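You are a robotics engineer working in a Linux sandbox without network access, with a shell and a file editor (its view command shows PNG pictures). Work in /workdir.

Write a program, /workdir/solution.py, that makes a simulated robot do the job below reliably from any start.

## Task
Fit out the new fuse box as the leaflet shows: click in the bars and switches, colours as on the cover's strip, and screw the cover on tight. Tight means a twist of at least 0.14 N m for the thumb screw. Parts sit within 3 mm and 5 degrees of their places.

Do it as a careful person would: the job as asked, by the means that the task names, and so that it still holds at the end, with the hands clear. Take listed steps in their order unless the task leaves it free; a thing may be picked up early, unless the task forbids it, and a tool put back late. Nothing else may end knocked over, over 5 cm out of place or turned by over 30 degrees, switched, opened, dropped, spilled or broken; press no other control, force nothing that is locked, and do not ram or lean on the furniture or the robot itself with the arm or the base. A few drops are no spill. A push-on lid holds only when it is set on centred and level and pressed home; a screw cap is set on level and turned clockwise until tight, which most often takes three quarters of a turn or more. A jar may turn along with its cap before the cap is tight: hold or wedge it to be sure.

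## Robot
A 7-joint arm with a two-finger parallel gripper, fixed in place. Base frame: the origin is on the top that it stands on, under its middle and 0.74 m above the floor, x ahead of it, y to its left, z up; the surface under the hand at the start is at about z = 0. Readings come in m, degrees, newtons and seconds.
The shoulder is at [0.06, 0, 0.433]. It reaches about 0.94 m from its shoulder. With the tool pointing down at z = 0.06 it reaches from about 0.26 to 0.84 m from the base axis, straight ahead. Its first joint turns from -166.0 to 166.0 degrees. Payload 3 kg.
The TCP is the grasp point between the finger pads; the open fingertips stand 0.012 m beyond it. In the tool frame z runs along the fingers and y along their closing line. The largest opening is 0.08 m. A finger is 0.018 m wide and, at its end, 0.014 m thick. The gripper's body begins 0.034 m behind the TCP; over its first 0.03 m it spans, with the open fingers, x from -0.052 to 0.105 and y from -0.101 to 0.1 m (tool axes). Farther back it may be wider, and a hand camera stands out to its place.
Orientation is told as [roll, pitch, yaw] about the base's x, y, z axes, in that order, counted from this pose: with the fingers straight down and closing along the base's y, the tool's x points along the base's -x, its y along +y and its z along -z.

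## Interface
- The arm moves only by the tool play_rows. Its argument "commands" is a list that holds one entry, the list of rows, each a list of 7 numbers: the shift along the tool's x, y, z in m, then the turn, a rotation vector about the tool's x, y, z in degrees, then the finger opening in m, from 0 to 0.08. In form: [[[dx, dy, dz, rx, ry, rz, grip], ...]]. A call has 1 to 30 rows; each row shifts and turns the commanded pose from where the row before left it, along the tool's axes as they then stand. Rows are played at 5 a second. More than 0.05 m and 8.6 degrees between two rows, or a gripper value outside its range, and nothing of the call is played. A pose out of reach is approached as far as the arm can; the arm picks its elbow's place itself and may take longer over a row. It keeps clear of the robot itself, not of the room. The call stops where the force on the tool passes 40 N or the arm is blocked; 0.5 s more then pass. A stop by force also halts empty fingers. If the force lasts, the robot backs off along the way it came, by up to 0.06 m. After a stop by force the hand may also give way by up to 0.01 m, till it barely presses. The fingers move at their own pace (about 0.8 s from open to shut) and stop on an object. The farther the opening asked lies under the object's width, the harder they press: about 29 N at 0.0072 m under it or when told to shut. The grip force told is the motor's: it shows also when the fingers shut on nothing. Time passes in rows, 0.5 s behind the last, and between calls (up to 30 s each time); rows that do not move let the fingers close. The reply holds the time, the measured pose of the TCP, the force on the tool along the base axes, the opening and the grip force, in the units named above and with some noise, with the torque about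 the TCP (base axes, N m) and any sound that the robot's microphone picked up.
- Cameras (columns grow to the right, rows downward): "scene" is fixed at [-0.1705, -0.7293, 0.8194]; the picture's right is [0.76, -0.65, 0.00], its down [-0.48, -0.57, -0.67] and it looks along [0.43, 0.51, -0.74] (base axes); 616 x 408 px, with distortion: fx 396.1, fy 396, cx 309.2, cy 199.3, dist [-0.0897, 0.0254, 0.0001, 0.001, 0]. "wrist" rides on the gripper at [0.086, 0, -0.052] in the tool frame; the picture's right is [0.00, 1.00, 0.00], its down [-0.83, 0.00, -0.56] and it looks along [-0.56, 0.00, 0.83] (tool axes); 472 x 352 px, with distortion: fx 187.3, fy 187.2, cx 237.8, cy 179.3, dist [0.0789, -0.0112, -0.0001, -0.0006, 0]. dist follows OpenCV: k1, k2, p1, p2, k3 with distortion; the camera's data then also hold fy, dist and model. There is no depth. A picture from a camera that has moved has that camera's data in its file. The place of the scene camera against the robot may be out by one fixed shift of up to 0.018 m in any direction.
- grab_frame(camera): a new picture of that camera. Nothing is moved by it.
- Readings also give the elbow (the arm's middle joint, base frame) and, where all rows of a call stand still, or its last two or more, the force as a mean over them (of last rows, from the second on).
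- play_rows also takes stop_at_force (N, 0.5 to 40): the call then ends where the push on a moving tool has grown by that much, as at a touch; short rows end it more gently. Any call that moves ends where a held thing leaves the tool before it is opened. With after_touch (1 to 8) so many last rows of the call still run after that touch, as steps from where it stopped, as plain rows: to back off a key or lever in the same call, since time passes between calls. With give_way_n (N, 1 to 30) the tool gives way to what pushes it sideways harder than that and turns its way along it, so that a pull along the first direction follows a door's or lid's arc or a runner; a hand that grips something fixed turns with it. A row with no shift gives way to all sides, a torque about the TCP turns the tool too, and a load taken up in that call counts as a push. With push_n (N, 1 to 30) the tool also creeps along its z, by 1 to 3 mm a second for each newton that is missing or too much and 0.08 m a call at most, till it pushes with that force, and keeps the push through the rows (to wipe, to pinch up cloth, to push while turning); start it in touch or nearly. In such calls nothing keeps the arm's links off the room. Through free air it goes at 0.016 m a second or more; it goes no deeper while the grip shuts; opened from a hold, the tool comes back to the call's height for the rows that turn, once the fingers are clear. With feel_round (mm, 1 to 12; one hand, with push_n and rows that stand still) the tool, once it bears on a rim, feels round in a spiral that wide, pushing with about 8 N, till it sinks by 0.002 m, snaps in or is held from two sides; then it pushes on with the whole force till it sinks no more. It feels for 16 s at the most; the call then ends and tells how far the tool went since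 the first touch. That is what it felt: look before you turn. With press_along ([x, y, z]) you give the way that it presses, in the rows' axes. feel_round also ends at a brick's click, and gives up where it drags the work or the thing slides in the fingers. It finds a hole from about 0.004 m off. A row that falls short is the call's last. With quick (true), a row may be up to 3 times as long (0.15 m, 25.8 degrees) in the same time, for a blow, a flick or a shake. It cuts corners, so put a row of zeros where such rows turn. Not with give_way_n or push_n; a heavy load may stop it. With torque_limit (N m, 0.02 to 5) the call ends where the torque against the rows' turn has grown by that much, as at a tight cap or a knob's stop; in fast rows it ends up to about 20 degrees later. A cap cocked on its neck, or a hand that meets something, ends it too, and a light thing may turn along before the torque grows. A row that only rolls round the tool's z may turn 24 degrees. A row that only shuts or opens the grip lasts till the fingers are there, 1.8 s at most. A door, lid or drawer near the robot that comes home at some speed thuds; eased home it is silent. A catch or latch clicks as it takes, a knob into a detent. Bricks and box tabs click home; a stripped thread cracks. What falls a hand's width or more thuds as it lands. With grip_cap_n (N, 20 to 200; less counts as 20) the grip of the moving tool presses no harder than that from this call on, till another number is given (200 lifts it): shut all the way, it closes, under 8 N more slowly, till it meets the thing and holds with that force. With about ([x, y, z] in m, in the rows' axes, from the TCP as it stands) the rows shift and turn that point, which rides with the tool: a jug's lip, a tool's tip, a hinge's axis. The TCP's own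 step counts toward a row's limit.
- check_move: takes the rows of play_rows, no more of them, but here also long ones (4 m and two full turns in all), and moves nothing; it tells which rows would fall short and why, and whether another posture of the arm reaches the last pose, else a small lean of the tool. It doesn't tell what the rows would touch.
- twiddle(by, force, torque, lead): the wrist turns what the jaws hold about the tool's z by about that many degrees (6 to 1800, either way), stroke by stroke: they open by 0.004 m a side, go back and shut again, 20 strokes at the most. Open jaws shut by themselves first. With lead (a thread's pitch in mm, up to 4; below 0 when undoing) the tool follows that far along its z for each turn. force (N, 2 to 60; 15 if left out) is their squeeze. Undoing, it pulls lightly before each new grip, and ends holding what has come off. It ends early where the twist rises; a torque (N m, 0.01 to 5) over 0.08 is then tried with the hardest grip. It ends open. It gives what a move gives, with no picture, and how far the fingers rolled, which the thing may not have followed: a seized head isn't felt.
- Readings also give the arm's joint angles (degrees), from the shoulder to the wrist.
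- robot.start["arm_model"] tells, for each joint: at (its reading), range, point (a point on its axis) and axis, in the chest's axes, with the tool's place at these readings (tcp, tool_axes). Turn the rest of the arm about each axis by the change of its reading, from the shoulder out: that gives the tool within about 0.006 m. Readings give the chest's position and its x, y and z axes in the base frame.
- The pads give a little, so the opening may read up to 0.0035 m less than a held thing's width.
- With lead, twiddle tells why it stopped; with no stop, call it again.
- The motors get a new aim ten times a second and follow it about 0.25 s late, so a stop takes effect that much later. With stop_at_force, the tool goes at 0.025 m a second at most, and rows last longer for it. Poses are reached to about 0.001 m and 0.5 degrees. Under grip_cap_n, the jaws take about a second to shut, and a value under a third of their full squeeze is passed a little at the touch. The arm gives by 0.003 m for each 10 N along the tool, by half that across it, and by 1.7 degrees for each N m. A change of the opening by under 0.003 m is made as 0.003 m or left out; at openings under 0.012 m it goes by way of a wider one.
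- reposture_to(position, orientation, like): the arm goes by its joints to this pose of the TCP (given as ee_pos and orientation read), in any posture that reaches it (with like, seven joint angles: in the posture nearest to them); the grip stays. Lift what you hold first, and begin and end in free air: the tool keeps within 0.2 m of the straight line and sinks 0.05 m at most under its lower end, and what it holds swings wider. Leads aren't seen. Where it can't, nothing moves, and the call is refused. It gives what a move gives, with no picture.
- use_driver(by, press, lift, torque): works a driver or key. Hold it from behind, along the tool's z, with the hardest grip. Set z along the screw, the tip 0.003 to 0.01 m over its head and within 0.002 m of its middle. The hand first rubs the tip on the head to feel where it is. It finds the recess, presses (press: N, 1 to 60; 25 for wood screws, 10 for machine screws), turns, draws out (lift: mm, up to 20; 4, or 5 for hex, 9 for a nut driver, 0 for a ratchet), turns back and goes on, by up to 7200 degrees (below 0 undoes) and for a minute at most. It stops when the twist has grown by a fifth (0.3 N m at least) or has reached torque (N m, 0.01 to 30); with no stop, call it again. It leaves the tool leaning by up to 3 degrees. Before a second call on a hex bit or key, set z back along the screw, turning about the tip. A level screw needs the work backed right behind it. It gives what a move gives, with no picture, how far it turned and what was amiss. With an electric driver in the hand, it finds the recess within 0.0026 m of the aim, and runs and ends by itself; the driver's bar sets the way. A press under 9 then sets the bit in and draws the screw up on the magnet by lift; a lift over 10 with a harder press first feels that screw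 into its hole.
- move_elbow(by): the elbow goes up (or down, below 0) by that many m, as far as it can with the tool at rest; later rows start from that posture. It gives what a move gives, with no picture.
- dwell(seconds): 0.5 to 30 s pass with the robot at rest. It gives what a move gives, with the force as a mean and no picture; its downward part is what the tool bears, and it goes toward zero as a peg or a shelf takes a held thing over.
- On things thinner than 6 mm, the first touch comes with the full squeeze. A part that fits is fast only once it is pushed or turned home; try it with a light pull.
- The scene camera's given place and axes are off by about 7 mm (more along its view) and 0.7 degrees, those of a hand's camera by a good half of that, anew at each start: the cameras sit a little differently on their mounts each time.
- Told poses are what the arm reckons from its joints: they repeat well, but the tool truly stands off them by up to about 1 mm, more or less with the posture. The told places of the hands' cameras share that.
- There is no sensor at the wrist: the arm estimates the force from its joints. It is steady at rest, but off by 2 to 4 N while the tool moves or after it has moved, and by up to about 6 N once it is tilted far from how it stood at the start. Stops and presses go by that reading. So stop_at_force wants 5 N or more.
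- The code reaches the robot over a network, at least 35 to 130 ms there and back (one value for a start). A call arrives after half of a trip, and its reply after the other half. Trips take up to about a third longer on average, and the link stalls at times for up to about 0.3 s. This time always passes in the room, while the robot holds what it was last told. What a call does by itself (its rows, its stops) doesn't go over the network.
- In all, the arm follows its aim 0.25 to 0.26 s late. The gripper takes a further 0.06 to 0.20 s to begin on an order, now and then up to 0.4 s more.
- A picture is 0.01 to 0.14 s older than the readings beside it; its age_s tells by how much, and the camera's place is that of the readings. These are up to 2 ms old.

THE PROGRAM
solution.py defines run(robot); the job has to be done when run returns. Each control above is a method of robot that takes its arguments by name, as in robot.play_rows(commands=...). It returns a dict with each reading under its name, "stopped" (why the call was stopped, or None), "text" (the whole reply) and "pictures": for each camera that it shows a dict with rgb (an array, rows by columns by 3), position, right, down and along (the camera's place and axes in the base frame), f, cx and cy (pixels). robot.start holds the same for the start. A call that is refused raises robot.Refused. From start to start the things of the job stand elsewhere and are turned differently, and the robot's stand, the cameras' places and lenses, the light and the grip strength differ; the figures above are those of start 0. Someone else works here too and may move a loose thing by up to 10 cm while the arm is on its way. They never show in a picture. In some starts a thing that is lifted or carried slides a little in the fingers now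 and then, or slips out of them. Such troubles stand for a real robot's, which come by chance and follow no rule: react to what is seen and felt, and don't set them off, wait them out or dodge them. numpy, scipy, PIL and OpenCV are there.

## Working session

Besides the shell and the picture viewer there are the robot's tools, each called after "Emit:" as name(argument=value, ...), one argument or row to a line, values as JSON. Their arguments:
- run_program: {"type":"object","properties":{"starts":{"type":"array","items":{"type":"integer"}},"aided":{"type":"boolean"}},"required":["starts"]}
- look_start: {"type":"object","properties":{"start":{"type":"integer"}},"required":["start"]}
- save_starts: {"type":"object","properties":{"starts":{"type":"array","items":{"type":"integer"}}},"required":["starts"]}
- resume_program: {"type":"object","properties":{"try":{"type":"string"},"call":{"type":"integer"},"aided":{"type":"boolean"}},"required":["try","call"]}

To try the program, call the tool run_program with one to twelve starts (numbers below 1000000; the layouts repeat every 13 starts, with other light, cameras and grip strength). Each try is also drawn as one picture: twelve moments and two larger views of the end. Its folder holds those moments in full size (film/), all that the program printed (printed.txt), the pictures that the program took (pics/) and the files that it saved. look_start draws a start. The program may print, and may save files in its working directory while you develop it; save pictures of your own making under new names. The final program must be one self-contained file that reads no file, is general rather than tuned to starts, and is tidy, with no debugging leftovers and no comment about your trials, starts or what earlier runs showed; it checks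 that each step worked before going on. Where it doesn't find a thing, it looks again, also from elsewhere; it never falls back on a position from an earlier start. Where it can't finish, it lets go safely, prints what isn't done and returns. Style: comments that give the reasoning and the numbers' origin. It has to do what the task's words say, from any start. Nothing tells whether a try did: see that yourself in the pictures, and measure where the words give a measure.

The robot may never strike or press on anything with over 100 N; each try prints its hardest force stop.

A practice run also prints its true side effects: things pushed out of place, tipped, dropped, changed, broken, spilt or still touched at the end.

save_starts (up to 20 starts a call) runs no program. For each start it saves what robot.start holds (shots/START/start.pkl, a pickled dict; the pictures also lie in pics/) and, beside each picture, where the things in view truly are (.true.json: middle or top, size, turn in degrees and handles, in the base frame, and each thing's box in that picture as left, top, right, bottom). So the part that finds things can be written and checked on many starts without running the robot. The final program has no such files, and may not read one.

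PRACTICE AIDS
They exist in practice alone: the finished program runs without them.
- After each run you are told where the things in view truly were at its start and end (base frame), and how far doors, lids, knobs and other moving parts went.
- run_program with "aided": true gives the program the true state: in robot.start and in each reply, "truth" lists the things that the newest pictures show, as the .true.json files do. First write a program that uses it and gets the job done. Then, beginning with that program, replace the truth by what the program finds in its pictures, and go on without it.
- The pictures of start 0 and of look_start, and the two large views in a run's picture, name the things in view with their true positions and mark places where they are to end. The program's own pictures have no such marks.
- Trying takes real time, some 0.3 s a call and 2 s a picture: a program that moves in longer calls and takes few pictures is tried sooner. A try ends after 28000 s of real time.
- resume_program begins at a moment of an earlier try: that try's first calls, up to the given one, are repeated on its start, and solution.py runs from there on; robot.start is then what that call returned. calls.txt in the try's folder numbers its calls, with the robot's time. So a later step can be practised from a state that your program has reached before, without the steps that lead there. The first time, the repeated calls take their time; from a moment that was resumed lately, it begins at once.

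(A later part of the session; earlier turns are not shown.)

```bash
cd /workdir; cat src/g_hands.py
```

```text
# ------------------------------------------------------------------ looking, gripping, moving

# How far a held thing may be off in the fingers: it can slide between the pads and swing about their line.
IN_HAND = (1.5, 1, 2.5, 1, 2, 1)


class Worker:
    """The arm, its camera and what they know of the bench."""

    def __init__(self, robot):
        self.arm, self.bench, self.table = Arm(robot), Bench(), None
        self.eye = Eye(inverse(self.arm.pose) @ camera_pose(robot.start['pictures']['wrist']))
        # The thing in the fingers, and how it is held.
        self.held = self.grip = None

    # ---------------------------------------------------------- moving

    @property
    def load(self):
        return self.held.at(inverse(self.grip.pose)) if self.held else None

    def check_hold(self):
        """Keep track of the held thing; the pads give by up to 3.5 mm, more means that it is gone."""
        if self.held:
            self.held.pose = self.arm.pose @ self.load.pose
            if abs(self.arm.width - self.grip.width) > min(3.6, .6 * self.grip.width):
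                thing, self.held = self.held, None
                thing.lost = True
                raise Trouble(f'the {thing.name} is not in the fingers')

    def move(self, goal, step=45.0, **options):
        reached = self.arm.go(goal, step, **options)
        self.check_hold()
        return reached

    def feel_to(self, goal):
        """Go slowly and stop at a touch; the force reading is up to 4 N off while the arm moves."""
        return self.move(goal, 4.0, stop_at_force=9)

    def travel(self, goal, opening=None, then=()):
        """Go to a pose over the top of everything. False, with no move, if that or what follows is out of reach."""
        arm = self.arm
        arm.lift_elbow()
        poses = route(arm.aim, goal, self.grip.width if self.held else opening, self.load,
                      [thing for thing in self.bench.tall if thing is not self.held])
        if not poses or not arm.can(poses + list(then)):
            return False
        if not self.held:
            arm.grip = float(opening)
        reached = arm.play(poses)
        self.check_hold()
        if not reached:
            raise Trouble('the arm was stopped on its way')
        return True

    def rise(self):
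        top = raised(self.arm.aim, self.arm.width, self.load)
        self.move(top, 20.0)

    # ---------------------------------------------------------- looking

    def photo(self):
        arm = self.arm
        return Photo(arm.robot.grab_frame(camera='wrist')['pictures']['wrist'], self.eye, arm.pose[:3, 3], arm.width)

    def look_at(self, point, spin=0.0, distance=280.0):
        """A photo of a point from about this distance, or None."""
        outward = unit((point - SHOULDER) * (1, 1, 0))
        tool = tool_pose(0, 0, 0, math.degrees(math.atan2(outward[1], outward[0])) + spin)
        # Aim with the upper half of the picture; the fingers hide some of the lower.
        ray = (tool @ self.eye.mount)[:3, :3] @ unit(np.array((0, -.15, 1)))
        tool[:3, 3] = point - distance * ray - carry(tool, self.eye.mount[:3, 3])
        for out, up in sorted(itertools.product(range(-300, 301, 30), (0, 60, 120)), key=lambda step: math.hypot(*step)):
            goal = shift(*outward[:2] * out, up) @ tool
            if ease(goal) > 35 and room(hand(goal, 0), self.bench.tall) > 25 and self.travel(goal, 0):
                return self.photo()
        return None

    def views(self, centre, reach, distance=280.0):
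        """Photos that cover the table round centre, the nearest first, each with the point that it is aimed at."""
        points = square_grid(centre, 4, .75 * distance, 0).reshape(-1, 3)
        offsets = np.linalg.norm(points - points[len(points) // 2], axis=1)
        for count, index in enumerate(np.argsort(offsets, kind='stable')):
            point = points[index]
            wanted = self.table.bears(MODELS[SCREW].at(shift(*point))) if self.table and count else point[0] > -100
            if offsets[index] <= reach and wanted and 150 < np.linalg.norm((point - SHOULDER)[:2]) < 950:
                if photo := self.look_at(point, 90.0 * (count % 2), distance):
                    yield point, photo

    def survey(self):
        """Find the kit, and how the camera truly sits on the hand."""
        arm, bench, photos = self.arm, self.bench, []
        arm.grip = 0.0
        # Steep and slanting views in turn, all from higher than the leaflet stands.
        ring = [from_polar([azimuth, 380, 330, 0, 5, 0] if k % 2 else [azimuth, 420, 340, 0, 25, 0])
                for k, azimuth in enumerate(range(-70, 99, 21))]
        for pose in ring if to_polar(arm.pose)[0] < 14 else ring[::-1]:
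            arm.play(arc(arm.aim, pose))
            photos.append(self.photo())
        bench.discover(['box'], photos)
        for point, photo in self.views((400, 0), 450, 480.0) if bench.missing(['box']) else ():
            photos.append(photo)
            bench.discover(['box'], photos[-3:], point, 300)
            if not bench.missing(['box']):
                break
        if bench.missing(['box']):
            raise Trouble('the box is nowhere to be seen')
        fit(bench.things, photos, [STAND], radii=(8, 5, 3, 2, 2, 2), calibrate=True)
        self.eye.calibrated = True
        bench.discover(['leaflet', 'cover'], photos, bench.box.middle, 480)
        # Only views with the hand turned tell a shift of the camera from a shift of the box.
        for spin, distance in ((90, 230), (170, 280), (90, 300), (-70, 260)):
            if photo := self.look_at(bench.box.middle, spin, distance + 150 * bool(bench.missing(['leaflet']))):
                photos.append(photo)
                fit(bench.named('box', 'cover'), photos, bench.tall, radii=(9, 6, 4, 3, 2, 2), calibrate=True)
        for leaflet in bench.named('leaflet'):
            bench.refresh(leaflet, photos)
        bench.discover(KIT, photos, bench.box.middle, 620)
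        self.table = Table(bench.things, photos)
        self.complete(KIT, photos)
        self.table = Table(bench.things, photos)

    def complete(self, names, photos=None):
        """Look closer, all over the table, for the things of these kinds that are still missing."""
        bench, photos = self.bench, [] if photos is None else photos
        for point, photo in self.views(bench.box.middle, 650) if bench.missing(names) else ():
            photos.append(photo)
            bench.discover(names, photos[-1:] + photos[-3:-1], point, 190)
            if not bench.missing(names):
                break

    def find_again(self, thing):
        """Search for a thing that is not where it was: round its old place first, then ever farther."""
        thing.lost, old = True, thing.middle * (1, 1, 0)
        large = thing.shape.radius > 120
        models = [resting(thing, tumble) for tumble in [np.eye(4), *TUMBLES.get(thing.name, ())]]
        for point, photo in self.views(old, 650, 380.0 if large else 280.0):
            found = [pair for model in models for pair in candidates(model, [photo], self.bench.but(thing), point, 170, 3)]
            if found:
                thing.fresh = True
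                thing.pose, thing.lost, thing.colours = max(found, key=lambda pair: pair[0])[1].pose, False, []
                self.bench.note_colour(thing, [photo])
                return
        raise Trouble(f'the {thing.name} is nowhere to be seen')

    def check_round(self, thing, photo):
        """Measure a thing and its neighbours anew; those that have gone are marked as lost."""
        for other in [thing] + self.bench.but(thing, self.held, *self.bench.tall)[1:]:
            if other is thing or gap(other, thing, 121) < 120:
                seen = self.bench.refresh(other, [photo])
                other.lost = seen is False or (other is thing and not seen and not thing.fresh)

    # ---------------------------------------------------------- gripping

    def grasp(self, thing, grips, then=lambda grip: (), suits=lambda: True):
        """Take a thing by the first of the grips that the arm can do, with what is to follow. False if there is none."""
        arm = self.arm
        for grip in itertools.islice(grips, 8):
            tool = thing.pose @ grip.pose @ grip.skew
            if self.travel(above(thing, tool, grip.opening), grip.opening, [tool, *then(grip)]):
                break
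        else:
            return False
        self.check_round(thing, self.photo())
        planned, tool, thing.fresh = tool, thing.pose @ grip.pose @ grip.skew, False
        if thing.lost or not suits() or max(apart(planned, tool)) > 12 or leeway(thing, grip, self.bench.but(thing), False) < 0:
            raise Trouble(f'the {thing.name} is not as it seemed')
        self.move(above(thing, tool, grip.opening))
        if not self.feel_to(tool):
            raise Trouble(f'the fingers met something on the way down to the {thing.name}')
        arm.open(0)
        self.held, self.grip = thing, Grip(grip.pose @ inverse(tool) @ arm.pose, grip.width, grip.opening)
        self.check_hold()
        return True

    def measure_hold(self, photo):
        """See how the held thing really sits between the fingers."""
        thing, tries = self.held, []
        for slid, swung in ((0, 0), (4, 0), (8, 0), (0, 8), (0, -8)):
            seen = thing.at(photo.tool @ shift(z=slid) @ turn(y=swung) @ self.load.pose)
            (share,), _ = fit([seen], [photo], self.bench.but(thing), IN_HAND, (8, 5, 3, 2, 2), frame=photo.tool)
            tries.append((share - .04 * bool(tries), seen.pose))
        share, pose = max(tries, key=lambda one: one[0])
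        if share > .4:
            thing.pose, self.grip = pose, self.grip._replace(pose=inverse(pose) @ photo.tool)

    def release(self, opening):
        thing, self.held = self.held, None
        self.arm.open(opening)
        self.move(above(thing, self.arm.aim, opening), 20.0)

    def put_down(self, placed):
        """Stand the held thing on the table as placed shows it. False if that is out of reach."""
        thing, tool = self.held, placed.pose @ self.grip.pose
        if not self.travel(raised(tool, self.grip.width, self.load), then=[tool]):
            return False
        self.measure_hold(self.photo())
        tool = placed.pose @ self.grip.pose
        self.move(raised(tool, self.grip.width, self.load))
        self.feel_to(shift(z=-1.5) @ tool)
        if thing.pose[2, 3] - placed.pose[2, 3] > 5:
            self.rise()
            raise Trouble(f'something is in the way of the {thing.name}')
        thing.pose = placed.pose
        self.release(self.grip.opening)
        return True

    def let_go(self):
        """Stand anything held on a free spot and lift the hand clear."""
        bench = self.bench
        if thing := self.held:
            self.rise()
            others = bench.but(thing)
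            spots = (placed for placed in free_spots(resting(thing, thing.pose), thing.middle, (0, 45, -45), others, self.table)
                     if leeway(placed, self.grip, others) > 5)
            if not any(self.put_down(placed) for placed in itertools.islice(spots, 10)):
                self.feel_to(shift(z=-lowest([thing]) - 1.5) @ self.arm.aim)
                self.release(self.grip.opening)
        else:
            self.rise()

    def set_aside(self, thing, seat, keep_out=()):
        """Carry a part to a free spot from which it can be fitted. False if there is no way."""
        for grips, placed in carries(thing, seat, self.bench.but(thing), keep_out, self.table, self.bench.tall):
            def then(grip):
                up, over = (raised(one.pose @ grip.pose, grip.width, thing.at(inverse(grip.pose))) for one in (thing, placed))
                return [up, *arc(up, over), placed.pose @ grip.pose]

            if self.grasp(thing, grips, then):
                return self.put_down(placed)
        return False

    def drag(self, thing, leg):
        """Slide a large thing over the table and see where it ends."""
        if not self.grasp(thing, drag_grips(thing, leg, self.bench.but(thing)), lambda grip: [shift(*leg) @ thing.pose @ grip.pose]):
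            raise Trouble(f'no grip on the {thing.name} is within reach')
        # The box takes some 13 N to move; twice that means it has met something.
        self.move(shift(*leg) @ self.arm.aim, 10.0, stop_at_force=30)
        self.release(self.grip.opening)
        photos = [photo for photo in [self.look_at(thing.middle, 90, 300)] if photo]
        if photos:
            fit([thing], photos, self.bench.but(thing), radii=(16, 12, 8, 5, 3, 2))
        if not photos or not self.bench.refresh(thing, photos):
            self.find_again(thing)
```

```bash
cd /workdir; cat src/h_job.py; cat dev/hook.py dev/mk.py dev/lg dev/lq
```

```text
# ------------------------------------------------------------------ the job

class Job(Worker):
    """The leaflet's steps."""

    def __init__(self, robot):
        super().__init__(robot)
        self.slots, self.done = [], []

    def persist(self, action, tries=8):
        """Repeat an action until it reports success; each trouble leaves the hand empty and clear."""
        reason = 'it did not come out right'
        for _ in range(tries):
            try:
                self.let_go()
                for thing in self.bench.things:
                    if thing.lost:
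                        self.find_again(thing)
                if action():
                    return
            except Trouble as trouble:
                reason = str(trouble)
        raise Trouble(reason)

    def one(self, name):
        self.complete([name])
        if not self.bench.named(name):
            raise Trouble(f'the {name} is nowhere to be seen')
        return self.bench.named(name)[0]

    # ---------------------------------------------------------- getting ready

    def read_cover(self):
        cover = self.one('cover')
        # Two sides, since glare can wash the colours out.
        photos = [photo for spin in (0, 90) if (photo := self.look_at(carry(cover.pose, (0, STRIP_Y, COVER_TOP)), spin, 220))]
        cover.lost = not (photos and self.bench.refresh(cover, photos))
        self.slots = None if cover.lost else read_strip(cover, photos, self.bench.but(cover))
        return bool(self.slots)

    def make_way(self, thing, seat, keep_out=(), insist=True):
        """Move a part out of keep_out, to where it can be picked up for its seat."""
        bench = self.bench
        loose = [other for other in bench.named(*BAR_SEATS, NARROW, WIDE) if other is not thing and not other.lost]
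        fixed = bench.but(thing, *loose)
        if thing.name == 'cover':
            return self.shift_cover(thing, seat, keep_out, fixed, loose)
        if self.set_aside(thing, seat, keep_out):
            return None
        # A part that is hemmed in needs its neighbours moved first.
        for (grip, *_), _ in carries(thing, seat, fixed, keep_out, self.table, bench.tall) if insist else ():
            space = hand(thing.pose @ grip.pose @ grip.skew, grip.opening)
            for other in loose:
                if room(space, [other]) < 6:
                    self.make_way(other, bench.box.pose @ usual_seat(other), [*keep_out, *space], False)
            return self.make_way(thing, seat, keep_out, False)
        raise Trouble(f'there is no way to move the {thing.name} to a free spot')

    def shift_cover(self, cover, seat, keep_out, fixed, loose):
        """Slide the cover to where its handle is within reach; failing that, to where it can be carried off."""
        def merit(grips):
            def rate(pose):
                moved = cover.at(pose)
                return max(leeway(moved, grip, fixed) for grip in grips) if room([moved], keep_out, 16) > 15 else 0
            return rate

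        handles = [grip for grip in fitting_grips(cover) if seat_leeway(cover, grip, seat, self.bench.tall) > 0]
        sides = [grip for grip in pinches(cover, 3) if abs(grip.pose[0, 3]) < 100]
        if not (handles and self.slide(cover, merit(handles), fixed, loose, keep_out) or self.set_aside(cover, seat, keep_out)
                or self.slide(cover, merit(sides), fixed, loose, keep_out)):
            raise Trouble('there is no room to move the cover')

    def slide(self, thing, merit, fixed, loose, keep_out=()):
        for legs, in_the_way in slides(thing, merit, fixed, loose, self.table):
            path = sweep(thing, legs)
            goal = (path[-1] if thing.name == 'box' else keep_out[-1] if keep_out else self.bench.box).pose
            for other in in_the_way:
                if room([other], path, 13) < 12:
                    self.make_way(other, goal @ usual_seat(other), [*path, *keep_out])
            ends = thing.middle + np.cumsum(legs, 0)
            for end in ends:
                self.drag(thing, (end - thing.middle) * (1, 1, 0))
            return True
        return False

    def place_box(self):
        """Close to its base the arm can't hold its fingers straight down, so the box may have to be drawn out."""
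        bench = self.bench
        if box_merit(bench.box.pose, bench.tall) > 10:
            return True
        loose = bench.named(*BAR_SEATS, NARROW, WIDE, 'cover')
        if not self.slide(bench.box, lambda pose: box_merit(pose, bench.tall), bench.but(bench.box, *loose), loose):
            raise Trouble('there is no room to slide the box')
        return False

    # ---------------------------------------------------------- fitting

    def fetch(self, things, seat, suits=lambda thing: True):
        """Pick up the handiest of these parts. False if one had to be moved first."""
        bench = self.bench
        place = bench.box.pose @ seat
        if max(seat_leeway(things[0], grip, place, bench.tall) for grip in fitting_grips(things[0])) < 0:
            self.place_box()
            return False
        options = [(direct_grips(thing, place, bench.but(thing), bench.tall), thing) for thing in things]
        grips, thing = max(options, key=lambda pair: (pair[0][0][0] if pair[0] else 0) - gap(pair[1], bench.box, 900) / 100)
        if self.grasp(thing, (grip for _, grip in grips), lambda grip: [raised(thing.pose @ grip.pose, grip.width, thing.at(inverse(grip.pose)))],
                      lambda: suits(thing)):
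            return True
        self.make_way(thing, place)
        return False

    def tool_for(self, seat, x=0.0, y=0.0, z=0.0):
        """The tool's pose that has the held part this far from its seat."""
        return self.bench.box.pose @ shift(x, y, z) @ seat @ self.grip.pose

    def measure(self):
        """Measure the held part and the box in one photo, so that the camera's own errors cancel."""
        photo, box = self.photo(), self.bench.box
        self.measure_hold(photo)
        if not self.bench.refresh(box, [photo]):
            box.lost = True
            self.rise()
            self.find_again(box)
            return False
        return True

    def bring(self, seat, x, z):
        """Carry the held part over the box and lower it to x and z from its seat."""
        for _ in range(4):
            near = self.tool_for(seat, x, z=z)
            if not self.travel(raised(near, self.grip.width, self.load), then=[self.tool_for(seat)]):
                break
            if self.measure():
                near = self.tool_for(seat, x, z=z)
                self.move(raised(near, self.grip.width, self.load))
                if not self.feel_to(near):
                    self.rise()
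                elif self.measure():
                    return
        raise Trouble(f'the {self.held.name} does not get to its place')

    def push_home(self, forces, **options):
        """Press with growing force until the part clicks."""
        for force in forces:
            self.arm.press(force, **options)
            options = {}
            if clicked := 'snap' in self.arm.heard:
                break
        self.arm.press(2, 3)
        self.check_hold()
        return clicked

    def leave(self, seat, shape=None):
        thing = self.held
        self.bench.join(thing, seat, shape)
        self.release(FITTING[thing.name][2])

    def fit_bar(self, name):
        seat = bar_seat(name)
        if not self.fetch([self.one(name)], seat):
            return False
        # The clips stand 6 mm over the floor and leave 0.6 mm all round.
        for _ in range(3):
            self.bring(seat, 0, 8)
            self.move(self.tool_for(seat, z=7))
            self.arm.settle(self.tool_for(seat, z=7))
            if self.push_home((8, 18, 28), feel_round=2):
                self.leave(seat)
                return True
        raise Trouble(f'the {name} does not click in')

    def switches_for(self, slot):
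        """The loose switches of a slot's colour; all are matched to all open slots at once."""
        loose, slots = self.bench.named(NARROW, WIDE), [other for other in self.slots if other not in self.done]
        costs = [[hue_cost(thing.colours, colour) + 9 * ((thing.name == WIDE) != (modules == 2)) for colour, modules, _ in slots]
                 for thing in loose]
        return [loose[a] for a, b in zip(*linear_sum_assignment(np.reshape(costs, (-1, len(slots)))))
                if slots[b][0] == slot[0] and costs[a][b] < 9]

    def fit_switch(self, slot):
        colour, modules, x = slot
        if not self.switches_for(slot):
            self.complete([NARROW, WIDE])
        if not self.switches_for(slot):
            raise Trouble(f'no {colour} switch is to be seen')
        seat = shift(x, 0, ON_RAIL)
        if not self.fetch(self.switches_for(slot), seat, lambda thing: thing in self.switches_for(slot)):
            return False
        # The row has 0.3 mm of play per switch. Each comes down 2 mm clear of the last and moves up to it
        # above the rail's end stops, which stand 18 mm over the seat. Crowding them a little leaves the last one room.
        self.bring(seat, -2, 23)
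        crowd = .6 * (1 - x / 108) / 2
        for extra in (0, -.8, .8):
            self.move(self.tool_for(seat, crowd + extra, z=22), 2.0)
            self.feel_to(self.tool_for(seat, crowd + extra, z=7))
            if self.push_home((10, 18, 27)):
                found = (inverse(self.bench.box.pose) @ self.held.pose)[0, 3]
                self.leave(shift(np.clip(found, x - 1, x + 1), 0, ON_RAIL), breaker_shape(modules, colour))
                self.done.append(slot)
                return True
        raise Trouble(f'the {colour} switch does not click in')

    def fit_cover(self):
        seat = shift(z=RIM)
        if not self.fetch([self.one('cover')], seat):
            return False
        # The window meets the switches' noses 16 mm over the seat, with 1 mm of play all round.
        self.bring(seat, 0, 21)
        for x, y in ((0, 0), (0, 1), (0, -1), (1, 0), (-1, 0)):
            self.move(self.tool_for(seat, x, y, 19))
            self.arm.settle(self.tool_for(seat, x, y, 19))
            self.feel_to(self.tool_for(seat, x, y, -1))
            if self.held.pose[2, 3] < RIM + 3:
                self.leave(seat)
                return True
        raise Trouble('the cover does not go down')

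    def fit_screw(self, x):
        bench, arm, seat = self.bench, self.arm, shift(x, 0, RIM + COVER_TOP)
        if not self.fetch(bench.named(SCREW), seat):
            return False
        # The fingers clear the switches' noses only within 30 degrees of the box's y axis.
        yaw = max((0, 180), key=lambda yaw: min(ease(bench.box.pose @ tool_pose(x, 0, 120, yaw + end)) for end in (-30, 30)))
        seat = seat @ turn(z=yaw + 30 - yaw_of(self.grip.pose @ FINGERS_DOWN))
        self.bring(seat, 0, 5)
        self.move(self.tool_for(seat, z=2))
        arm.settle(self.tool_for(seat, z=2))
        arm.press(5, feel_round=3)
        self.check_hold()
        log('tip', _f(inverse(bench.box.pose) @ self.held.pose))
        start = inverse(bench.box.pose) @ arm.pose
        thing, self.held = self.held, None
        for stroke in range(100):
            arm.read(arm.robot.twiddle(by=60, force=15, torque=.2, lead=1))
            arm.aim, arm.grip = arm.pose, 32.0
            if arm.reply['stopped'] or 'tight' in arm.reply['text']:
                break
            start[2, 3] = max(92, start[2, 3] - 1 / 6)
            arm.go(bench.box.pose @ start)
            if stroke % 12 == 0:
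                self.photo()
        self.photo()
        bench.join(thing, shift(x, 0, 59.3))
        self.rise()
        return True

    def steps(self):
        yield 'reading the cover', self.read_cover
        yield 'bringing the box within reach', self.place_box
        for name in BAR_SEATS:
            yield f'the {name}', functools.partial(self.fit_bar, name)
        # The leaflet has the wide switches first, then the row from their end on.
        for slot in sorted(self.slots, key=lambda slot: (-slot[1], -slot[2])):
            yield f'the {slot[0]} switch', functools.partial(self.fit_switch, slot)
        yield 'the cover', self.fit_cover
        for x in (-POST_X, POST_X):
            yield 'a thumb screw', functools.partial(self.fit_screw, x)


def run(robot):
    job, step = Job(robot), 'finding the kit'
    try:
        job.survey()
        for step, action in job.steps():
            job.persist(action)
    except Trouble as trouble:
        print(f'Not done: {step} and all after it, because {trouble}.')
        job.let_go()

# ================= development hook =================
import pickle,time,traceback,sys
np.set_printoptions(precision=1,suppress=True,linewidth=200)
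_LOG=open('log.txt','w');_D=[0];_X=[0];_N=[0];_P=[0];_J=[None];_T0=time.process_time()
def log(*a): print(f'{_N[0]:4d} '+' '*_D[0],*a,file=_LOG,flush=True)
def _f(x):
    if isinstance(x,Thing): return f'{x.name}@{twist(x.pose).round(1)}'
    if isinstance(x,np.ndarray): return str(twist(x).round(1)) if x.shape==(4,4) else str(x.round(1))
    if isinstance(x,(list,tuple)): return '['+','.join(_f(v) for v in x[:3])+']'
    if isinstance(x,float): return f'{x:.2f}'
    return '' if callable(x) or hasattr(x,'__next__') or isinstance(x,(Photo,dict)) else str(x)
def _wrap(cls,name,after=None):
    f=getattr(cls,name)
    def g(self,*a,**k):
        log(name,*map(_f,a));_D[0]+=1
        try:
            r=f(self,*a,**k)
            if after: after(self,r,*a)
            return r
        except Trouble as t:
            if not hasattr(t,'told'): t.told=1;log('TROUBLE',t)
            raise
        finally: _D[0]-=1
    setattr(cls,name,g)
def _state(job):
    return dict(things=[(t.name,t.shape.prisms,t.pose,t.colours,t.lost) for t in job.bench.things],wanted=job.bench.wanted,fix=job.eye.fix,mount=job.eye.mount,
      table=job.table and (job.table.grid,job.table.mask),slots=job.slots,done=job.done,call=_N[0],aim=job.arm.aim,pose=job.arm.pose,grip=job.arm.grip,
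      held=job.held and job.bench.things.index(job.held),hold=job.grip and tuple(job.grip))
def _restore(job,s):
    job.bench.things=[]
    for n,p,T,c,l in s['things']:
        t=Thing(n,Shape(p),T);t.colours,t.lost=c,l;job.bench.things.append(t)
    job.bench.wanted=s['wanted'];job.eye.fix=s['fix'];job.eye.mount=s['mount'];job.eye.calibrated=True;job.slots=s['slots'];job.done=s['done']
    job.table=Table.__new__(Table);job.table.grid,job.table.mask=s['table'];job.arm.grip=s['grip']
    job.held=None if s['held'] is None else job.bench.things[s['held']];job.grip=s['hold'] and Grip(*s['hold'])
class _Spy:
    def __init__(s,r): s.r=r;s.start=r.start;s.Refused=r.Refused
    def __getattr__(s,n):
        def g(**k):
            r=getattr(s.r,n)(**k);_N[0]+=1
            o={a:b for a,b in k.items() if a not in('commands','press_along')}
            if n=='grab_frame':
                _P[0]+=1
                if _J[0].table: pickle.dump(dict(pic=dict(r['pictures']['wrist']),pose=_J[0].arm.pose,width=_J[0].arm.width,state={**_state(_J[0]),'table':None,'things':[(*t[:3],[],t[4]) for t in _state(_J[0])['things']]}),open(f'p{_N[0]:04d}.pkl','wb'))
                else: pickle.dump(dict(pic=dict(r['pictures']['wrist']),pose=_J[0].arm.pose,width=_J[0].arm.width),open(f'p{_N[0]:04d}.pkl','wb'))
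                log('photo')
            elif n=='check_move':
                if 'fall short' in r['text']: log('CHECK',r['text'][:260].replace('\n',' '))
            elif o or r['stopped'] or r.get('heard') or n!='play_rows':
                log('>',n[:7],o,np.array(r['ee_pos'])*1000,'F',r['ft_force'],'w',round(r['width']*1000,1),'STOP '+str(r['stopped'])[:110] if r['stopped'] else '','HEARD '+str(r['heard']) if r.get('heard') else '',' | '.join(l for l in r['text'].split('\n') if not l.startswith(('clock','ee_pos','ft_force','width','elbow','chest','heard','stopped','grasp_f'))) if n in('twiddle','move_elbow') or 'feel_round' in k or 'torque_limit' in k else '')
            return r
        return g
def _things(job,*_):
    log('fix',_f(job.eye.fix),'cpu',round(time.process_time()-_T0))
    for t in job.bench.things: log(_f(t),min(('blue','black','green','yellow','orange','red','purple'),key=lambda c:hue_cost(t.colours,c)) if t.colours else '')
_wrap(Job,'survey',_things)
for _n in 'shift_cover complete set_aside drag put_down make_way fit_bar fit_switch fit_cover bring fit_screw'.split():
    if hasattr(Job,_n): _wrap(Job,_n)
_wrap(Job,'find_again',lambda j,r,t:log('found',_f(t)))
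_wrap(Job,'read_cover',lambda j,r:log(j.slots and [s[0] for s in j.slots]))
_wrap(Job,'place_box',lambda j,r:log('merit',round(box_merit(j.bench.box.pose,j.bench.tall)),_f(j.bench.box)))
_wrap(Job,'grasp',lambda j,r,*a:log('NO REACH') if not r else log('grip',_f(j.grip.pose@FINGERS_DOWN),'w',round(j.arm.width,1),'q',j.arm.reply['joint angles']))
_wrap(Job,'push_home',lambda j,r,*a:log('clicked' if r else 'NO CLICK',_f(inverse(j.bench.box.pose)@j.held.pose)))
_fit=fit;_last=[]
def fit(things,*a,**k):
    r=_fit(things,*a,**k);_last.append((round(float(r[0][0]),2),int(r[1][0])));return r
_refresh=Bench.refresh
def _r(self,t,ph):
    T=t.pose;_last.clear();r=_refresh(self,t,ph);d=apart(T,t.pose)
    if r is False or d[0]>2 or d[1]>2 or t.name=='box': log('refresh',t.name,r,_last,'moved',twist(inverse(T)@t.pose).round(1))
    return r
Bench.refresh=_r
_mh=Job.measure_hold
def _m(self,ph):
    T=self.grip.pose;_last.clear();_mh(self,ph);log('hold',_last,_f(self.grip.pose@FINGERS_DOWN))
Job.measure_hold=_m
_play=Arm.play
def _p(self,poses,**o):
    r=_play(self,poses,**o)
    if not r and not self.reply['stopped'] and 'push_n' not in o: log('SHORT',_f(poses[-1]),_f(self.pose),self.reply['joint angles'],self.reply['text'][:200].replace('\n',' '))
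    return r
Arm.play=_p
_persist=Job.persist;_K=[0]
def _ps(self,action,*a):
    _K[0]+=1;pickle.dump(_state(self),open(f's{_K[0]:02d}.pkl','wb'));log('=== step',_K[0],'clock',self.arm.reply['clock'],'cpu',round(time.process_time()-_T0))
    if _K[0]>STOP_AFTER: raise Trouble('dev stop')
    if _K[0]>=SKIP_TO: _persist(self,action,*a)
Job.persist=_ps
_init=Job.__init__
def _i(self,robot):
    _init(self,robot);_J[0]=self
    if STATE: s=pickle.loads(STATE);_restore(self,s);_N[0]=s['call']+_X[0]
Job.__init__=_i
_run=run
def run(robot):
    spy=_Spy(robot)
    if STATE:
        Job.survey=lambda s:None
        if 'wrist' not in robot.start.get('pictures',{}): spy.start={**robot.start,'pictures':robot.grab_frame(camera='wrist')['pictures']};_X[0]=1
    try: _run(spy)
    except Exception: log(traceback.format_exc());print(traceback.format_exc()[-600:])
    log('END photos',_P[0],'cpu',round(time.process_time()-_T0),'clock',_J[0].arm.reply['clock'])
"""mk.py [final] | [stop=N] [state=runs/X/sNN.pkl] [extra=file]"""
import sys,glob,pickle,os
os.chdir('/workdir')
o=dict(a.split('=') for a in sys.argv[1:] if '=' in a)
s=''.join(open(f).read() for f in sorted(glob.glob('src/[0a-z]_*.py')))
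if 'final' not in sys.argv:
    if 'extra' in o: s+='\n'+open(o['extra']).read()
    st=None;k=0
    if 'state' in o:
        d=pickle.load(open(o['state'],'rb'))
        if 'pic' in d:
            d=d['state'];f=[f for f in sorted(glob.glob(os.path.dirname(o['state'])+'/s[0-9]*.pkl')) if pickle.load(open(f,'rb'))['call']<=d['call']][-1];e=pickle.load(open(f,'rb'));d['table']=e['table'];o['state']=f
            d['things']=[(*t[:3],min((u for u in e['things'] if u[0]==t[0]),key=lambda u:abs(u[2]-t[2]).sum())[3],t[4]) for t in d['things']]
        st=pickle.dumps(d);k=int(o['state'][-6:-4]);print('resume at call',d['call'],'step',k)
    s+=f'\nSTOP_AFTER={o.get("stop",99)}\nSKIP_TO={k}\nSTATE={st!r}\n'+open('dev/hook.py').read()
open('solution.py','w').write(s);compile(s,'solution.py','exec')
#!/bin/bash
# lg RUN [width] : compact log
f=$(ls -d /workdir/runs/$1*/ | head -1)log.txt
grep -v ' photo$\|complete \[[a-z ]*\]$' $f | sed -E 's/ +/ /g; s/\[ /[/g; s/-0\. /0 /g; s/\. / /g; s/stopped in row [0-9]+: //; s/; the commanded pose is now.* (HEARD|orient)/ \1/; s/play_ro //; s/stop_at_force/saf/; s/the force on the tool changed by as much as was asked.*/touch/' | cut -c1-${2:-170}
#!/bin/bash
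# lq RUN [width]: only the unusual lines
/workdir/dev/lg $1 ${2:-150} | grep -v "^ *[0-9]* > {'saf': 9}.*w [0-9.]* $\|^ *[0-9]* bring\|^ *[0-9]* grasp \|^ *[0-9]* hold\|refresh box [TN]\|push_home\|^ *[0-9]* > {'push_n'.*\(w [0-9.]* \(HEARD snap \)\?$\|it sank\)\|refresh .* True.*moved \[[-0-9. ]* \(-\?17[5-9]\|-\?180\|-\?[0-4]\)\(\.[0-9]\)\? *\]\|^ *[0-9]* [a-z ]*@\|make_way\|fit_switch\|NO REACH\|> move_el"
```

```bash
cd /workdir; ls runs | tail -20; dev/lg 021_start15 175 | sed -n 1,210p
```

```text
010_start20
010_start21
010_start22
010_start23
010_start24
011_start11
012_start11
013_start11
014_start11
015_start12
015_start2
016_start2
017_start12
018_start12
019_start12
020_start12
021_start13
021_start14
021_start15
021_start25
 0 survey
 19 > move_el {'by': 0.3} [204 -394.6 340.7] F [-0.6, 0.3, 0.2] w 0.0 orientation: [-0.1, 24.9, -70.0] | ft_torque: [0.01, 0.04, -0.07] | joint angles: [-18.1, -0.6, -51.8, 13
 31 refresh leaflet True [(0.92, 541)] moved [-4.4 -1.2 2 0 0.3 0.2]
 31 complete [,,]
 31 fix [3 1 1.9 0.2 -0.1 0 ] cpu 108
 31 box@[536 214.8 0 0.1 0 -139.5] 
 31 leaflet@[781.1 31.5 0 30.2 -67.7 -117.2] 
 31 cover@[738.2 526.6 0 0 0 -113.7] 
 31 breaker@[374.7 -248.9 0 0 0 -109.9] blue
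 31 wide switch@[435.4 -1.4 0 0 0 -123.4] purple
 31 breaker@[537.8 -121.9 0 0 0 -161.7] black
 31 screw rack@[606.2 -47.2 0 0 0 39.8] 
 31 thumb screw@[587 -63.2 8 0 0 39.8] 
 31 thumb screw@[625.4 -31.2 8 0 0 39.8] 
 31 busbar@[663.5 106.1 0 0 0 -111 ] 
 31 breaker@[238.7 93.8 0 0 0 -118 ] blue
 31 breaker@[276.8 -49.2 0 0 0 -131.4] black
 31 earth bar@[777.1 226.4 0 0 0 -130.4] 
 31 breaker@[323.2 -7 0 0 0 -121.4] green
 31 breaker@[221.8 -123.9 0 0 0 -104.6] blue
 31 wide switch@[362.1 77.8 0 0 0 -136.6] red
 31 breaker@[334.6 -135.1 0 0 0 -139.1] orange
 31 neutral bar@[871.3 228 0 0 0 -133.9] 
 31 breaker@[390.1 -98.5 0 0 0 -143.9] yellow
 31 === step 1 clock 69.0 cpu 108
 32 read_cover
 38 ['green', 'orange', 'blue', 'yellow', 'black', 'blue', 'blue', 'black', 'purple', 'red']
 38 === step 2 clock 107.0 cpu 108
 39 place_box
 39 merit 25 box@[536 214.8 0 0.1 0 -139.5]
 39 === step 3 clock 107.9 cpu 108
 40 fit_bar neutral bar
 40 grasp neutral bar@[871.3 228 0 0 0 -133.9] 
 40 NO REACH
 40 make_way neutral bar@[871.3 228 0 0 0 -133.9] [529.4 130.2 17.5 0.1 0 -139.5]
 40 set_aside neutral bar@[871.3 228 0 0 0 -133.9] [529.4 130.2 17.5 0.1 0 -139.5] []
 40 make_way earth bar@[777.1 226.4 0 0 0 -130.4] [620.6 208.2 17.6 0.1 0 -139.5] [fingers@[845.5 203.2 16.9 -163.4 -37.8 -43.8],palm@[845.5 203.2 16.9 -163.4 -37.8 -43.8]] Fa
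 40 set_aside earth bar@[777.1 226.4 0 0 0 -130.4] [620.6 208.2 17.6 0.1 0 -139.5] [fingers@[845.5 203.2 16.9 -163.4 -37.8 -43.8],palm@[845.5 203.2 16.9 -163.4 -37.8 -43.8]]
 40 grasp earth bar@[777.1 226.4 0 0 0 -130.4] [[[0 0 37 -127.3 127.3 0 ],74,80],[[0 0 37 -127.3 -127.3 0 ],74,80],[[0 -0.3 37 -124.7 124.7 5.4],74,80]] 
 43 refresh box True [(1.0, 73)] moved [0.4 0.1 0 0 0 0.1]
 43 refresh neutral bar True [(0.78, 85)] moved [2 -1.4 0 0 0 0 ]
 45 > {'saf': 9} [776.2 225.9 37.9] F [0.3, 0.4, -0.9] w 79.8 
 46 grip [0.4 -0.2 37.7 0 0 90.1] w 72.8 q [24.3, 73.7, -10.8, 59.8, 14.1, 47.7, 51.3]
 46 put_down earth bar@[597.1 46.4 0 0 0 -109.5]
 49 hold [(0.89, 131), (0.88, 133), (0.59, 138), (0.89, 132), (0.88, 131)] [0 0.1 37.7 -0.3 0 90.2]
 51 > {'saf': 9} [597.2 46.5 37.8] F [-0.9, -1.6, 1.7] w 72.8 
 53 make_way neutral bar@[868.9 227.5 0 0 0 -133.9] [529.4 130.2 17.5 0.1 0 -139.5] [] False
 53 set_aside neutral bar@[868.9 227.5 0 0 0 -133.9] [529.4 130.2 17.5 0.1 0 -139.5] []
 53 grasp neutral bar@[868.9 227.5 0 0 0 -133.9] [[[35.4 0 17.3 -175.7 0 39 ],12,34]] 
 56 refresh box None [(0.0, 0)] moved [0 0 0 0 0 0.]
 58 > {'saf': 9} [844.2 203.6 19.1] F [0.5, -2.1, -0.8] w 34.3 
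 59 grip [34.7 -0.5 19 38.9 -0.3 175.7] w 11.2 q [11.2, 81.4, 5.2, 56.3, 3.6, 18.0, -18.5]
 59 put_down neutral bar@[748.9 167.5 0 0 0 -109.5]
 62 hold [(0.83, 29), (0.85, 26), (0.25, 32), (0.75, 20), (0.77, 26)] [34 -0.3 18.4 -38.7 0.2 -175.8]
 64 > {'saf': 9} [738.8 136.7 18.9] F [-1.3, -0.8, 5.2] w 11.2 
 67 fit_bar neutral bar
 67 grasp neutral bar@[748.9 167.5 0 0 0 -109.5] 
 68 > move_el {'by': 0.3} [737.8 137.1 121.8] F [1.2, 0.2, 0.7] w 34.3 orientation: [-0.2, -24.8, 70.5] | ft_torque: [-0.02, 0.17, 0.05] | joint angles: [-10.0, 50.6, 21.2, 99
 71 refresh neutral bar True [(0.65, 133)] moved [-2.8 1 0 0 0 -0.6]
 71 refresh box True [(0.77, 214)] moved [0 -0.9 0 0 0 -0.2]
 73 > {'saf': 9} [751.1 170.3 22.2] F [-0.5, -1.3, -0.3] w 28.3 
 74 grip [-0.6 0.1 22.2 0 -0.5 -179.9] w 11.2 q [13.7, 66.9, 0.2, 75.1, 0.1, 38.3, -56.3]
 74 bring [60 60 17.5 0 0 0 ] 0 8
 77 hold [(0.81, 104), (0.73, 100), (0.7, 98), (0.67, 95), (0.67, 97)] [0 0 23 0 0.5 180 ]
 77 refresh box True [(0.94, 335)] moved [-0.1 0.5 0 0 0 0.1]
 79 > {'saf': 9} [528.9 130.6 48.7] F [-1.0, -0.8, -1.3] w 11.2 
 80 hold [(0.83, 107), (0.78, 103), (0.68, 103), (0.76, 97), (0.78, 90)] [0 0 23 -0.3 0.5 179.9]
 80 refresh box True [(0.85, 98)] moved [0.2 0 0 0 0 0 ]
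 85 push_home [8,18,28]
 86 > {'push_n': 8, 'feel_round': 2} [529.2 130.7 41.4] F [-2.3, -0.3, 0.2] w 11.2 STOP it sank and bears again, or is held from two sides orientation: [0.5, 0.0, 39.6] | mean
 87 > {'push_n': 18} [528.7 130.8 40.4] F [-7.7, -1.8, 16.1] w 11.2 HEARD snap 
 88 > {'push_n': 2} [528.7 130.8 40.4] F [-1.5, -0.3, -0.3] w 11.2 
 88 clicked [59.6 59.3 17.4 -0.1 0.1 -0.8]
 90 === step 4 clock 201.4 cpu 112
 91 fit_bar earth bar
 91 grasp earth bar@[597.1 46.4 0 0 0 -109.5] 
 94 refresh box True [(0.72, 330)] moved [0.3 -0.6 0 0 0 -0.2]
 96 > {'saf': 9} [597.1 45.7 22.1] F [-1.7, 0.1, 0.8] w 28.1 
 97 grip [0.6 0.5 22.1 0.2 0.2 179.9] w 11.2 q [3.4, 47.3, 1.0, 120.3, -2.8, 12.4, -63.6]
 97 bring [-60 60 17.5 0 0 0 ] 0 8
 100 hold [(0.82, 101), (0.8, 98), (0.59, 111), (0.68, 94), (0.74, 106)] [1.2 0.1 22.8 0.1 -0.4 179.5]
 100 refresh box True [(0.9, 353)] moved [-0.6 0.1 0 0 0 -0.1]
 102 > {'saf': 9} [619.8 207.1 48.2] F [-1.4, -0.5, -0.5] w 11.2 
 103 hold [(0.89, 140), (0.89, 96), (0.6, 149), (0.71, 90), (0.88, 145)] [1.7 0.2 23.1 -0.1 -0.4 179.4]
 103 refresh box True [(0.8, 96)] moved [0.7 0.4 0 0 0 0.1]
 108 push_home [8,18,28]
 109 > {'push_n': 8, 'feel_round': 2} [618.5 206.8 41.2] F [-0.4, -0.5, 0.3] w 11.2 STOP it sank and bears again, or is held from two sides orientation: [-0.1, -1.8, 40.3] | m
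 110 > {'push_n': 18} [619 206.8 40.8] F [-8.4, -3.5, 16.9] w 11.2 
 111 > {'push_n': 28} [618.4 206.7 40.1] F [-14.7, -5.8, 25.4] w 11.2 HEARD snap 
 112 > {'push_n': 2} [618.4 206.7 40.1] F [-0.5, -0.7, 0.2] w 11.2 
 112 clicked [-60.9 59.6 16.9 -0.1 1.9 0.6]
 113 > {} [618.8 206 40.4] F [-0.6, -2.1, 0.5] w 12.2 STOP the force on the tool passed its limit at 40 N (the readings are from after the stop); the c 
 114 === step 5 clock 243.4 cpu 112
 115 fit_bar busbar
 115 grasp busbar@[663.3 105.9 0 0 0 -111 ] 
 118 refresh box True [(0.7, 384)] moved [0.6 0.1 0 0 0 -0.3]
 120 > {'saf': 9} [663.3 106.2 28.2] F [0.0, 0.6, 0.8] w 18.2 
 121 grip [-0.2 0 28.2 0.5 0 179.8] w 1.0 q [7.1, 52.9, 2.6, 104.7, -4.8, 22.4, -55.7]
 121 bring [-18 -34 17.5 0 0 0 ] 0 8
 124 hold [(0.9, 166), (0.9, 173), (0.9, 168), (0.83, 172), (0.92, 164)] [-1.1 -0.1 26.8 -2 -0.5 179.8]
 124 refresh box True [(0.9, 383)] moved [-0.2 0.5 0 0 0 0.1]
 126 > {'saf': 9} [528.3 252.2 52.4] F [-1.1, -1.3, 0.6] w 1.0 
 127 hold [(0.79, 162), (0.77, 163), (0.69, 172), (0.73, 179), (0.75, 154)] [-1.2 -0.2 26.6 -3.2 -0.4 179.9]
 127 refresh box True [(0.6, 271)] moved [-0.4 0.1 0 0 0 -0.6]
 128 push_home [8,18,28]
 129 > {'push_n': 8, 'feel_round': 2} [528.1 252.1 46.8] F [-2.4, -0.8, -0.9] w 1.0 STOP it sank and bears again, or is held from two sides orientation: [0.2, 2.7, 39.9] | mea
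 130 > {'push_n': 18} [527.6 251.9 45.6] F [-9.3, -4.6, 17.8] w 1.0 HEARD snap 
 131 > {'push_n': 2} [527.6 251.9 45.6] F [-3.7, -0.6, 1.8] w 1.0 
 131 clicked [-16.6 -34.2 18.9 -0.4 -0.8 0.5]
 133 === step 6 clock 278.8 cpu 113
 134 fit_switch [red,2,90.00]
 134 grasp wide switch@[362.1 77.8 0 0 0 -136.6] 
 137 refresh box True [(0.79, 356)] moved [-0.2 0.1 0 0 0 0.5]
 139 > {'saf': 9} [362.7 79.5 57.2] F [0.4, -0.5, 1.9] w 60.6 
 140 grip [-2.5 -0.7 57.3 0.2 -0.3 179.8] w 44.7 q [15.4, 32.1, -1.0, 161.9, -1.7, -14.2, -27.0]
 140 bring [90 0 30.5 0 0 0 ] -2 23
 143 hold [(0.82, 191), (0.82, 191), (0.36, 188), (0.63, 180), (0.83, 193)] [-2.5 -0.2 57.9 -1.3 -0.4 179.8]
 143 refresh box True [(0.92, 329)] moved [0.7 -0.2 0 0 0 0.1]
 145 > {'saf': 9} [469.6 157.9 111.2] F [-0.6, 0.1, -1.3] w 44.7 
 146 hold [(0.77, 150), (0.78, 156), (0.33, 152), (0.75, 148), (0.83, 150)] [-2.5 -0.2 57.9 2.7 0.2 -179.8]
 146 refresh box True [(0.86, 397)] moved [0.1 0.1 0 0 0 -0.1]
 148 > {'saf': 9} [467.8 157 107.3] F [0.1, 0.3, -1.8] w 44.7 STOP touch
 148 push_home [10,18,27]
 149 > {'push_n': 10} [468.3 157.5 106.8] F [-3.4, -0.2, 7.7] w 44.7 
 150 > {'push_n': 18} [469.6 157.8 105.8] F [0.5, 1.1, 12.4] w 44.7 
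 151 > {'push_n': 27} [471.8 159.2 104.7] F [1.1, 0.3, 24.4] w 44.7 
 152 > {'push_n': 2} [470 159.2 99.3] F [4.2, 4.3, -1.7] w 44.7 
 152 NO CLICK [86.3 -0.2 41.4 -0.1 0.8 -0.2]
 153 SHORT [468.4 157.8 110.4 61.4 -167.6 1 ] [465.6 155.9 108 61.3 -166.7 1.3] [20.3, 25.4, 0.2, 145.0, -4.7, 12.0, -15.3] clock: 308.5 ee_pos: [0.4656, 0.1559, 0.108] orient
 154 > {'saf': 9} [467 156.2 106.1] F [-0.1, -0.8, -2.6] w 44.7 STOP touch
 154 push_home [10,18,27]
 155 > {'push_n': 10} [467.6 156.5 106.2] F [-1.4, -0.5, 8.0] w 44.7 
 156 > {'push_n': 18} [469 157.1 105.7] F [0.1, -1.4, 13.2] w 44.7 
 157 > {'push_n': 27} [470.3 157.8 104.8] F [-0.4, 0.5, 25.1] w 44.7 
 158 > {'push_n': 2} [468.1 156.5 105.3] F [0.4, 1.5, 2.5] w 44.7 
 158 NO CLICK [90.5 0.9 47.4 0.1 -0.2 0 ]
 160 > {'saf': 9} [466.1 156.4 105.7] F [-0.3, -2.9, -2.6] w 44.7 STOP touch
 160 push_home [10,18,27]
 161 > {'push_n': 10} [466.4 156.9 105.3] F [-1.5, -1.4, 6.5] w 44.7 
 162 > {'push_n': 18} [466.5 157.9 104.8] F [-2.5, -1.7, 15.7] w 44.7 
 163 > {'push_n': 27} [466.8 158.3 104.7] F [-5.6, 0.0, 25.7] w 44.7 
 164 > {'push_n': 2} [466.7 157.1 105.3] F [0.5, 1.8, 1.8] w 44.7 
 164 NO CLICK [91.3 -0.7 47.4 -0.1 -0.3 0.1]
 164 TROUBLE the red switch does not click in
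 165 put_down wide switch@[373.3 94.6 0.2 -0.3 0.2 -139.8]
 168 hold [(0.82, 229), (0.5, 232), (0.39, 228), (0.75, 229), (0.78, 232)] [-2.2 -0.3 57.3 -4.5 0.4 -179.5]
 170 > {'saf': 9} [374.7 95.9 57.3] F [-0.9, -0.7, -3.7] w 44.7 STOP touch
 172 fit_switch [red,2,90.00]
 172 grasp wide switch@[373.3 94.6 0.2 -0.3 0.2 -139.8] 
 175 refresh box True [(0.84, 374)] moved [-0.3 0.5 0 0 0 0 ]
 177 > {'saf': 9} [373.6 95.2 57.4] F [-1.0, -0.2, 0.0] w 60.8 
 178 grip [-2.3 -0.2 57.2 0.1 0 179.9] w 44.7 q [15.9, 31.9, 1.8, 159.7, 4.0, -11.4, -27.3]
 178 bring [90 0 30.5 0 0 0 ] -2 23
 181 hold [(0.85, 188), (0.84, 190), (0.37, 192), (0.61, 172), (0.84, 188)] [-2.3 -0.1 57.8 1.7 -0.1 -179.7]
 181 refresh box True [(0.93, 325)] moved [0.8 -0.6 0 0 0 0.1]
 183 > {'saf': 9} [469.1 157.9 111.6] F [-1.6, -0.1, 0.1] w 44.7 
 184 hold [(0.83, 145), (0.8, 155), (0.34, 151), (0.77, 155), (0.82, 145)] [-2.2 -0.1 57.9 1.8 -0.4 -179.6]
 184 refresh box True [(0.84, 397)] moved [0 0 0 0 0 -0.]
 186 > {'saf': 9} [467.6 157.1 95.7] F [0.2, 1.1, -1.2] w 44.7 
 186 push_home [10,18,27]
 187 > {'push_n': 10} [468.2 157.1 93.1] F [1.2, 1.4, 6.2] w 44.7 
 188 > {'push_n': 18} [468.4 157.2 90.8] F [-0.8, 0.9, 14.5] w 44.7 
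 189 > {'push_n': 27} [468.4 157.3 88.6] F [1.2, 0.7, -1.7] w 44.7 STOP the force on the tool passed its limit at 42 N (the readings are from after the stop); the c HEARD snap
 190 > {'push_n': 2} [468.5 157.3 88.6] F [-0.6, 1.6, -0.9] w 44.7 
 190 clicked [88.8 0.2 30.6 -0.1 0 0.3]
 192 === step 7 clock 368.7 cpu 117
 193 fit_switch [purple,2,54.00]
 193 grasp wide switch@[435 -1.6 0 0 0 -122.9] 
 196 refresh box True [(0.78, 279)] moved [-1.3 0.2 0 0 0 -0.1]
 198 > {'saf': 9} [436.7 0 57.8] F [0.1, -1.3, 1.5] w 60.8 
 199 grip [-2 0.2 57.8 0 0 179.8] w 44.7 q [-0.5, 32.7, -1.4, 152.3, -8.7, -5.1, -49.8]
 199 bring [54 0 30.5 0 0 0 ] -2 23
 202 hold [(0.88, 187), (0.9, 184), (0.37, 193), (0.85, 186), (0.91, 186)] [-2.1 -0.1 58 1.1 0.1 -180 ]
 202 refresh box True [(0.94, 561)] moved [1 -0.3 0 0 0 0.1]
 204 > {'saf': 9} [496.4 181.6 111.6] F [-0.2, -0.1, -1.6] w 44.7 
 205 hold [(0.87, 136), (0.86, 141), (0.32, 141), (0.74, 137), (0.79, 135)] [-2.3 -0.2 58 -1.6 0 179.9]
 205 refresh box True [(0.85, 490)] moved [0.4 0.1 0 0 0 0 ]
 207 > {'saf': 9} [495.4 180.3 95.9] F [1.4, 4.5, -0.2] w 44.7 
 207 push_home [10,18,27]
 208 > {'push_n': 10} [495.8 180.3 93.4] F [-0.2, 3.8, 9.2] w 44.7 
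 209 > {'push_n': 18} [495.7 180.4 91.2] F [-2.1, 3.4, 14.5] w 44.7 
 210 > {'push_n': 27} [495.8 180.5 88.9] F [-0.3, 3.5, -1.8] w 44.7 STOP the force on the tool passed its limit at 40 N (the readings are from after the stop); the c HEARD sna
 211 > {'push_n': 2} [495.7 180.5 88.9] F [-0.8, 2.0, 0.3] w 44.7 
 211 clicked [52.7 0.1 30.8 0 0.3 0.2]
 213 === step 8 clock 397.8 cpu 119
 214 fit_switch [black,1,27.00]
 214 grasp breaker@[537.6 -122.2 0 0 0 -161.3] 
 217 refresh box True [(0.8, 127)] moved [-1.2 -1.4 0 0 0 0 ]
 219 > {'saf': 9} [540.5 -121.4 58 ] F [-1.0, -0.4, 0.7] w 60.8 
 220 grip [-2.9 0.2 58 -0.2 0 -179.9] w 44.7 q [-14.8, 38.4, 0.4, 131.8, -1.3, 9.7, -31.9]
 220 bring [27 0 30.5 0 0 0 ] -2 23
 223 hold [(0.66, 119), (0.65, 117), (0.19, 132), (0.58, 114), (0.72, 119)] [-3.1 -0.2 57.9 3 0.4 -179.7]
 223 refresh box True [(0.84, 695)] moved [1.3 1.3 0 0 0 0.1]
 225 > {'saf': 9} [518 199.1 111.2] F [-1.3, -0.6, -1.5] w 44.7 
 226 hold [(0.71, 77), (0.5, 84), (0.15, 96), (0.62, 79), (0.64, 77)] [-3 -0.1 57.9 3.2 -0.1 -179.8]
 226 refresh box True [(0.76, 616)] moved [0.4 0 0 0 0 -0.1]
 228 > {'saf': 9} [517.5 198.4 96.8] F [5.1, 4.3, 2.5] w 44.7 
 228 push_home [10,18,27]
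 229 > {'push_n': 10} [517.4 198.5 93.5] F [1.8, 4.9, 9.9] w 44.7 
 230 > {'push_n': 18} [517.4 198.7 91.1] F [0.8, 3.9, 16.7] w 44.7 
 231 > {'push_n': 27} [517.4 198.5 89.1] F [0.8, 2.1, 0.6] w 44.7 STOP the force on the tool passed its limit at 43 N (the readings are from after the stop); the c HEARD snap 
 232 > {'push_n': 2} [517.4 198.6 89.1] F [0.1, 1.7, 2.3] w 44.7 
 232 clicked [24.7 0.2 31 -0.1 0.3 0.2]
 234 === step 9 clock 428.6 cpu 120
 235 fit_switch [blue,1,9.00]
 235 grasp breaker@[374.7 -248.9 0 0 0 -109.9] 
 240 > {'saf': 9} [374.9 -246.4 57.9] F [-0.8, 0.3, 0.1] w 60.6 
 241 grip [-2.7 -0.3 57.7 -0.2 0.3 179.8] w 44.7 q [-43.0, 33.7, -0.8, 147.1, -27.8, -0.7, -85.9]
 241 bring [9 0 30.5 0 0 0 ] -2 23
 244 hold [(0.85, 119), (0.85, 120), (0.31, 134), (0.76, 119), (0.88, 119)] [-2 0 58.3 -0.4 0.4 179.9]
```

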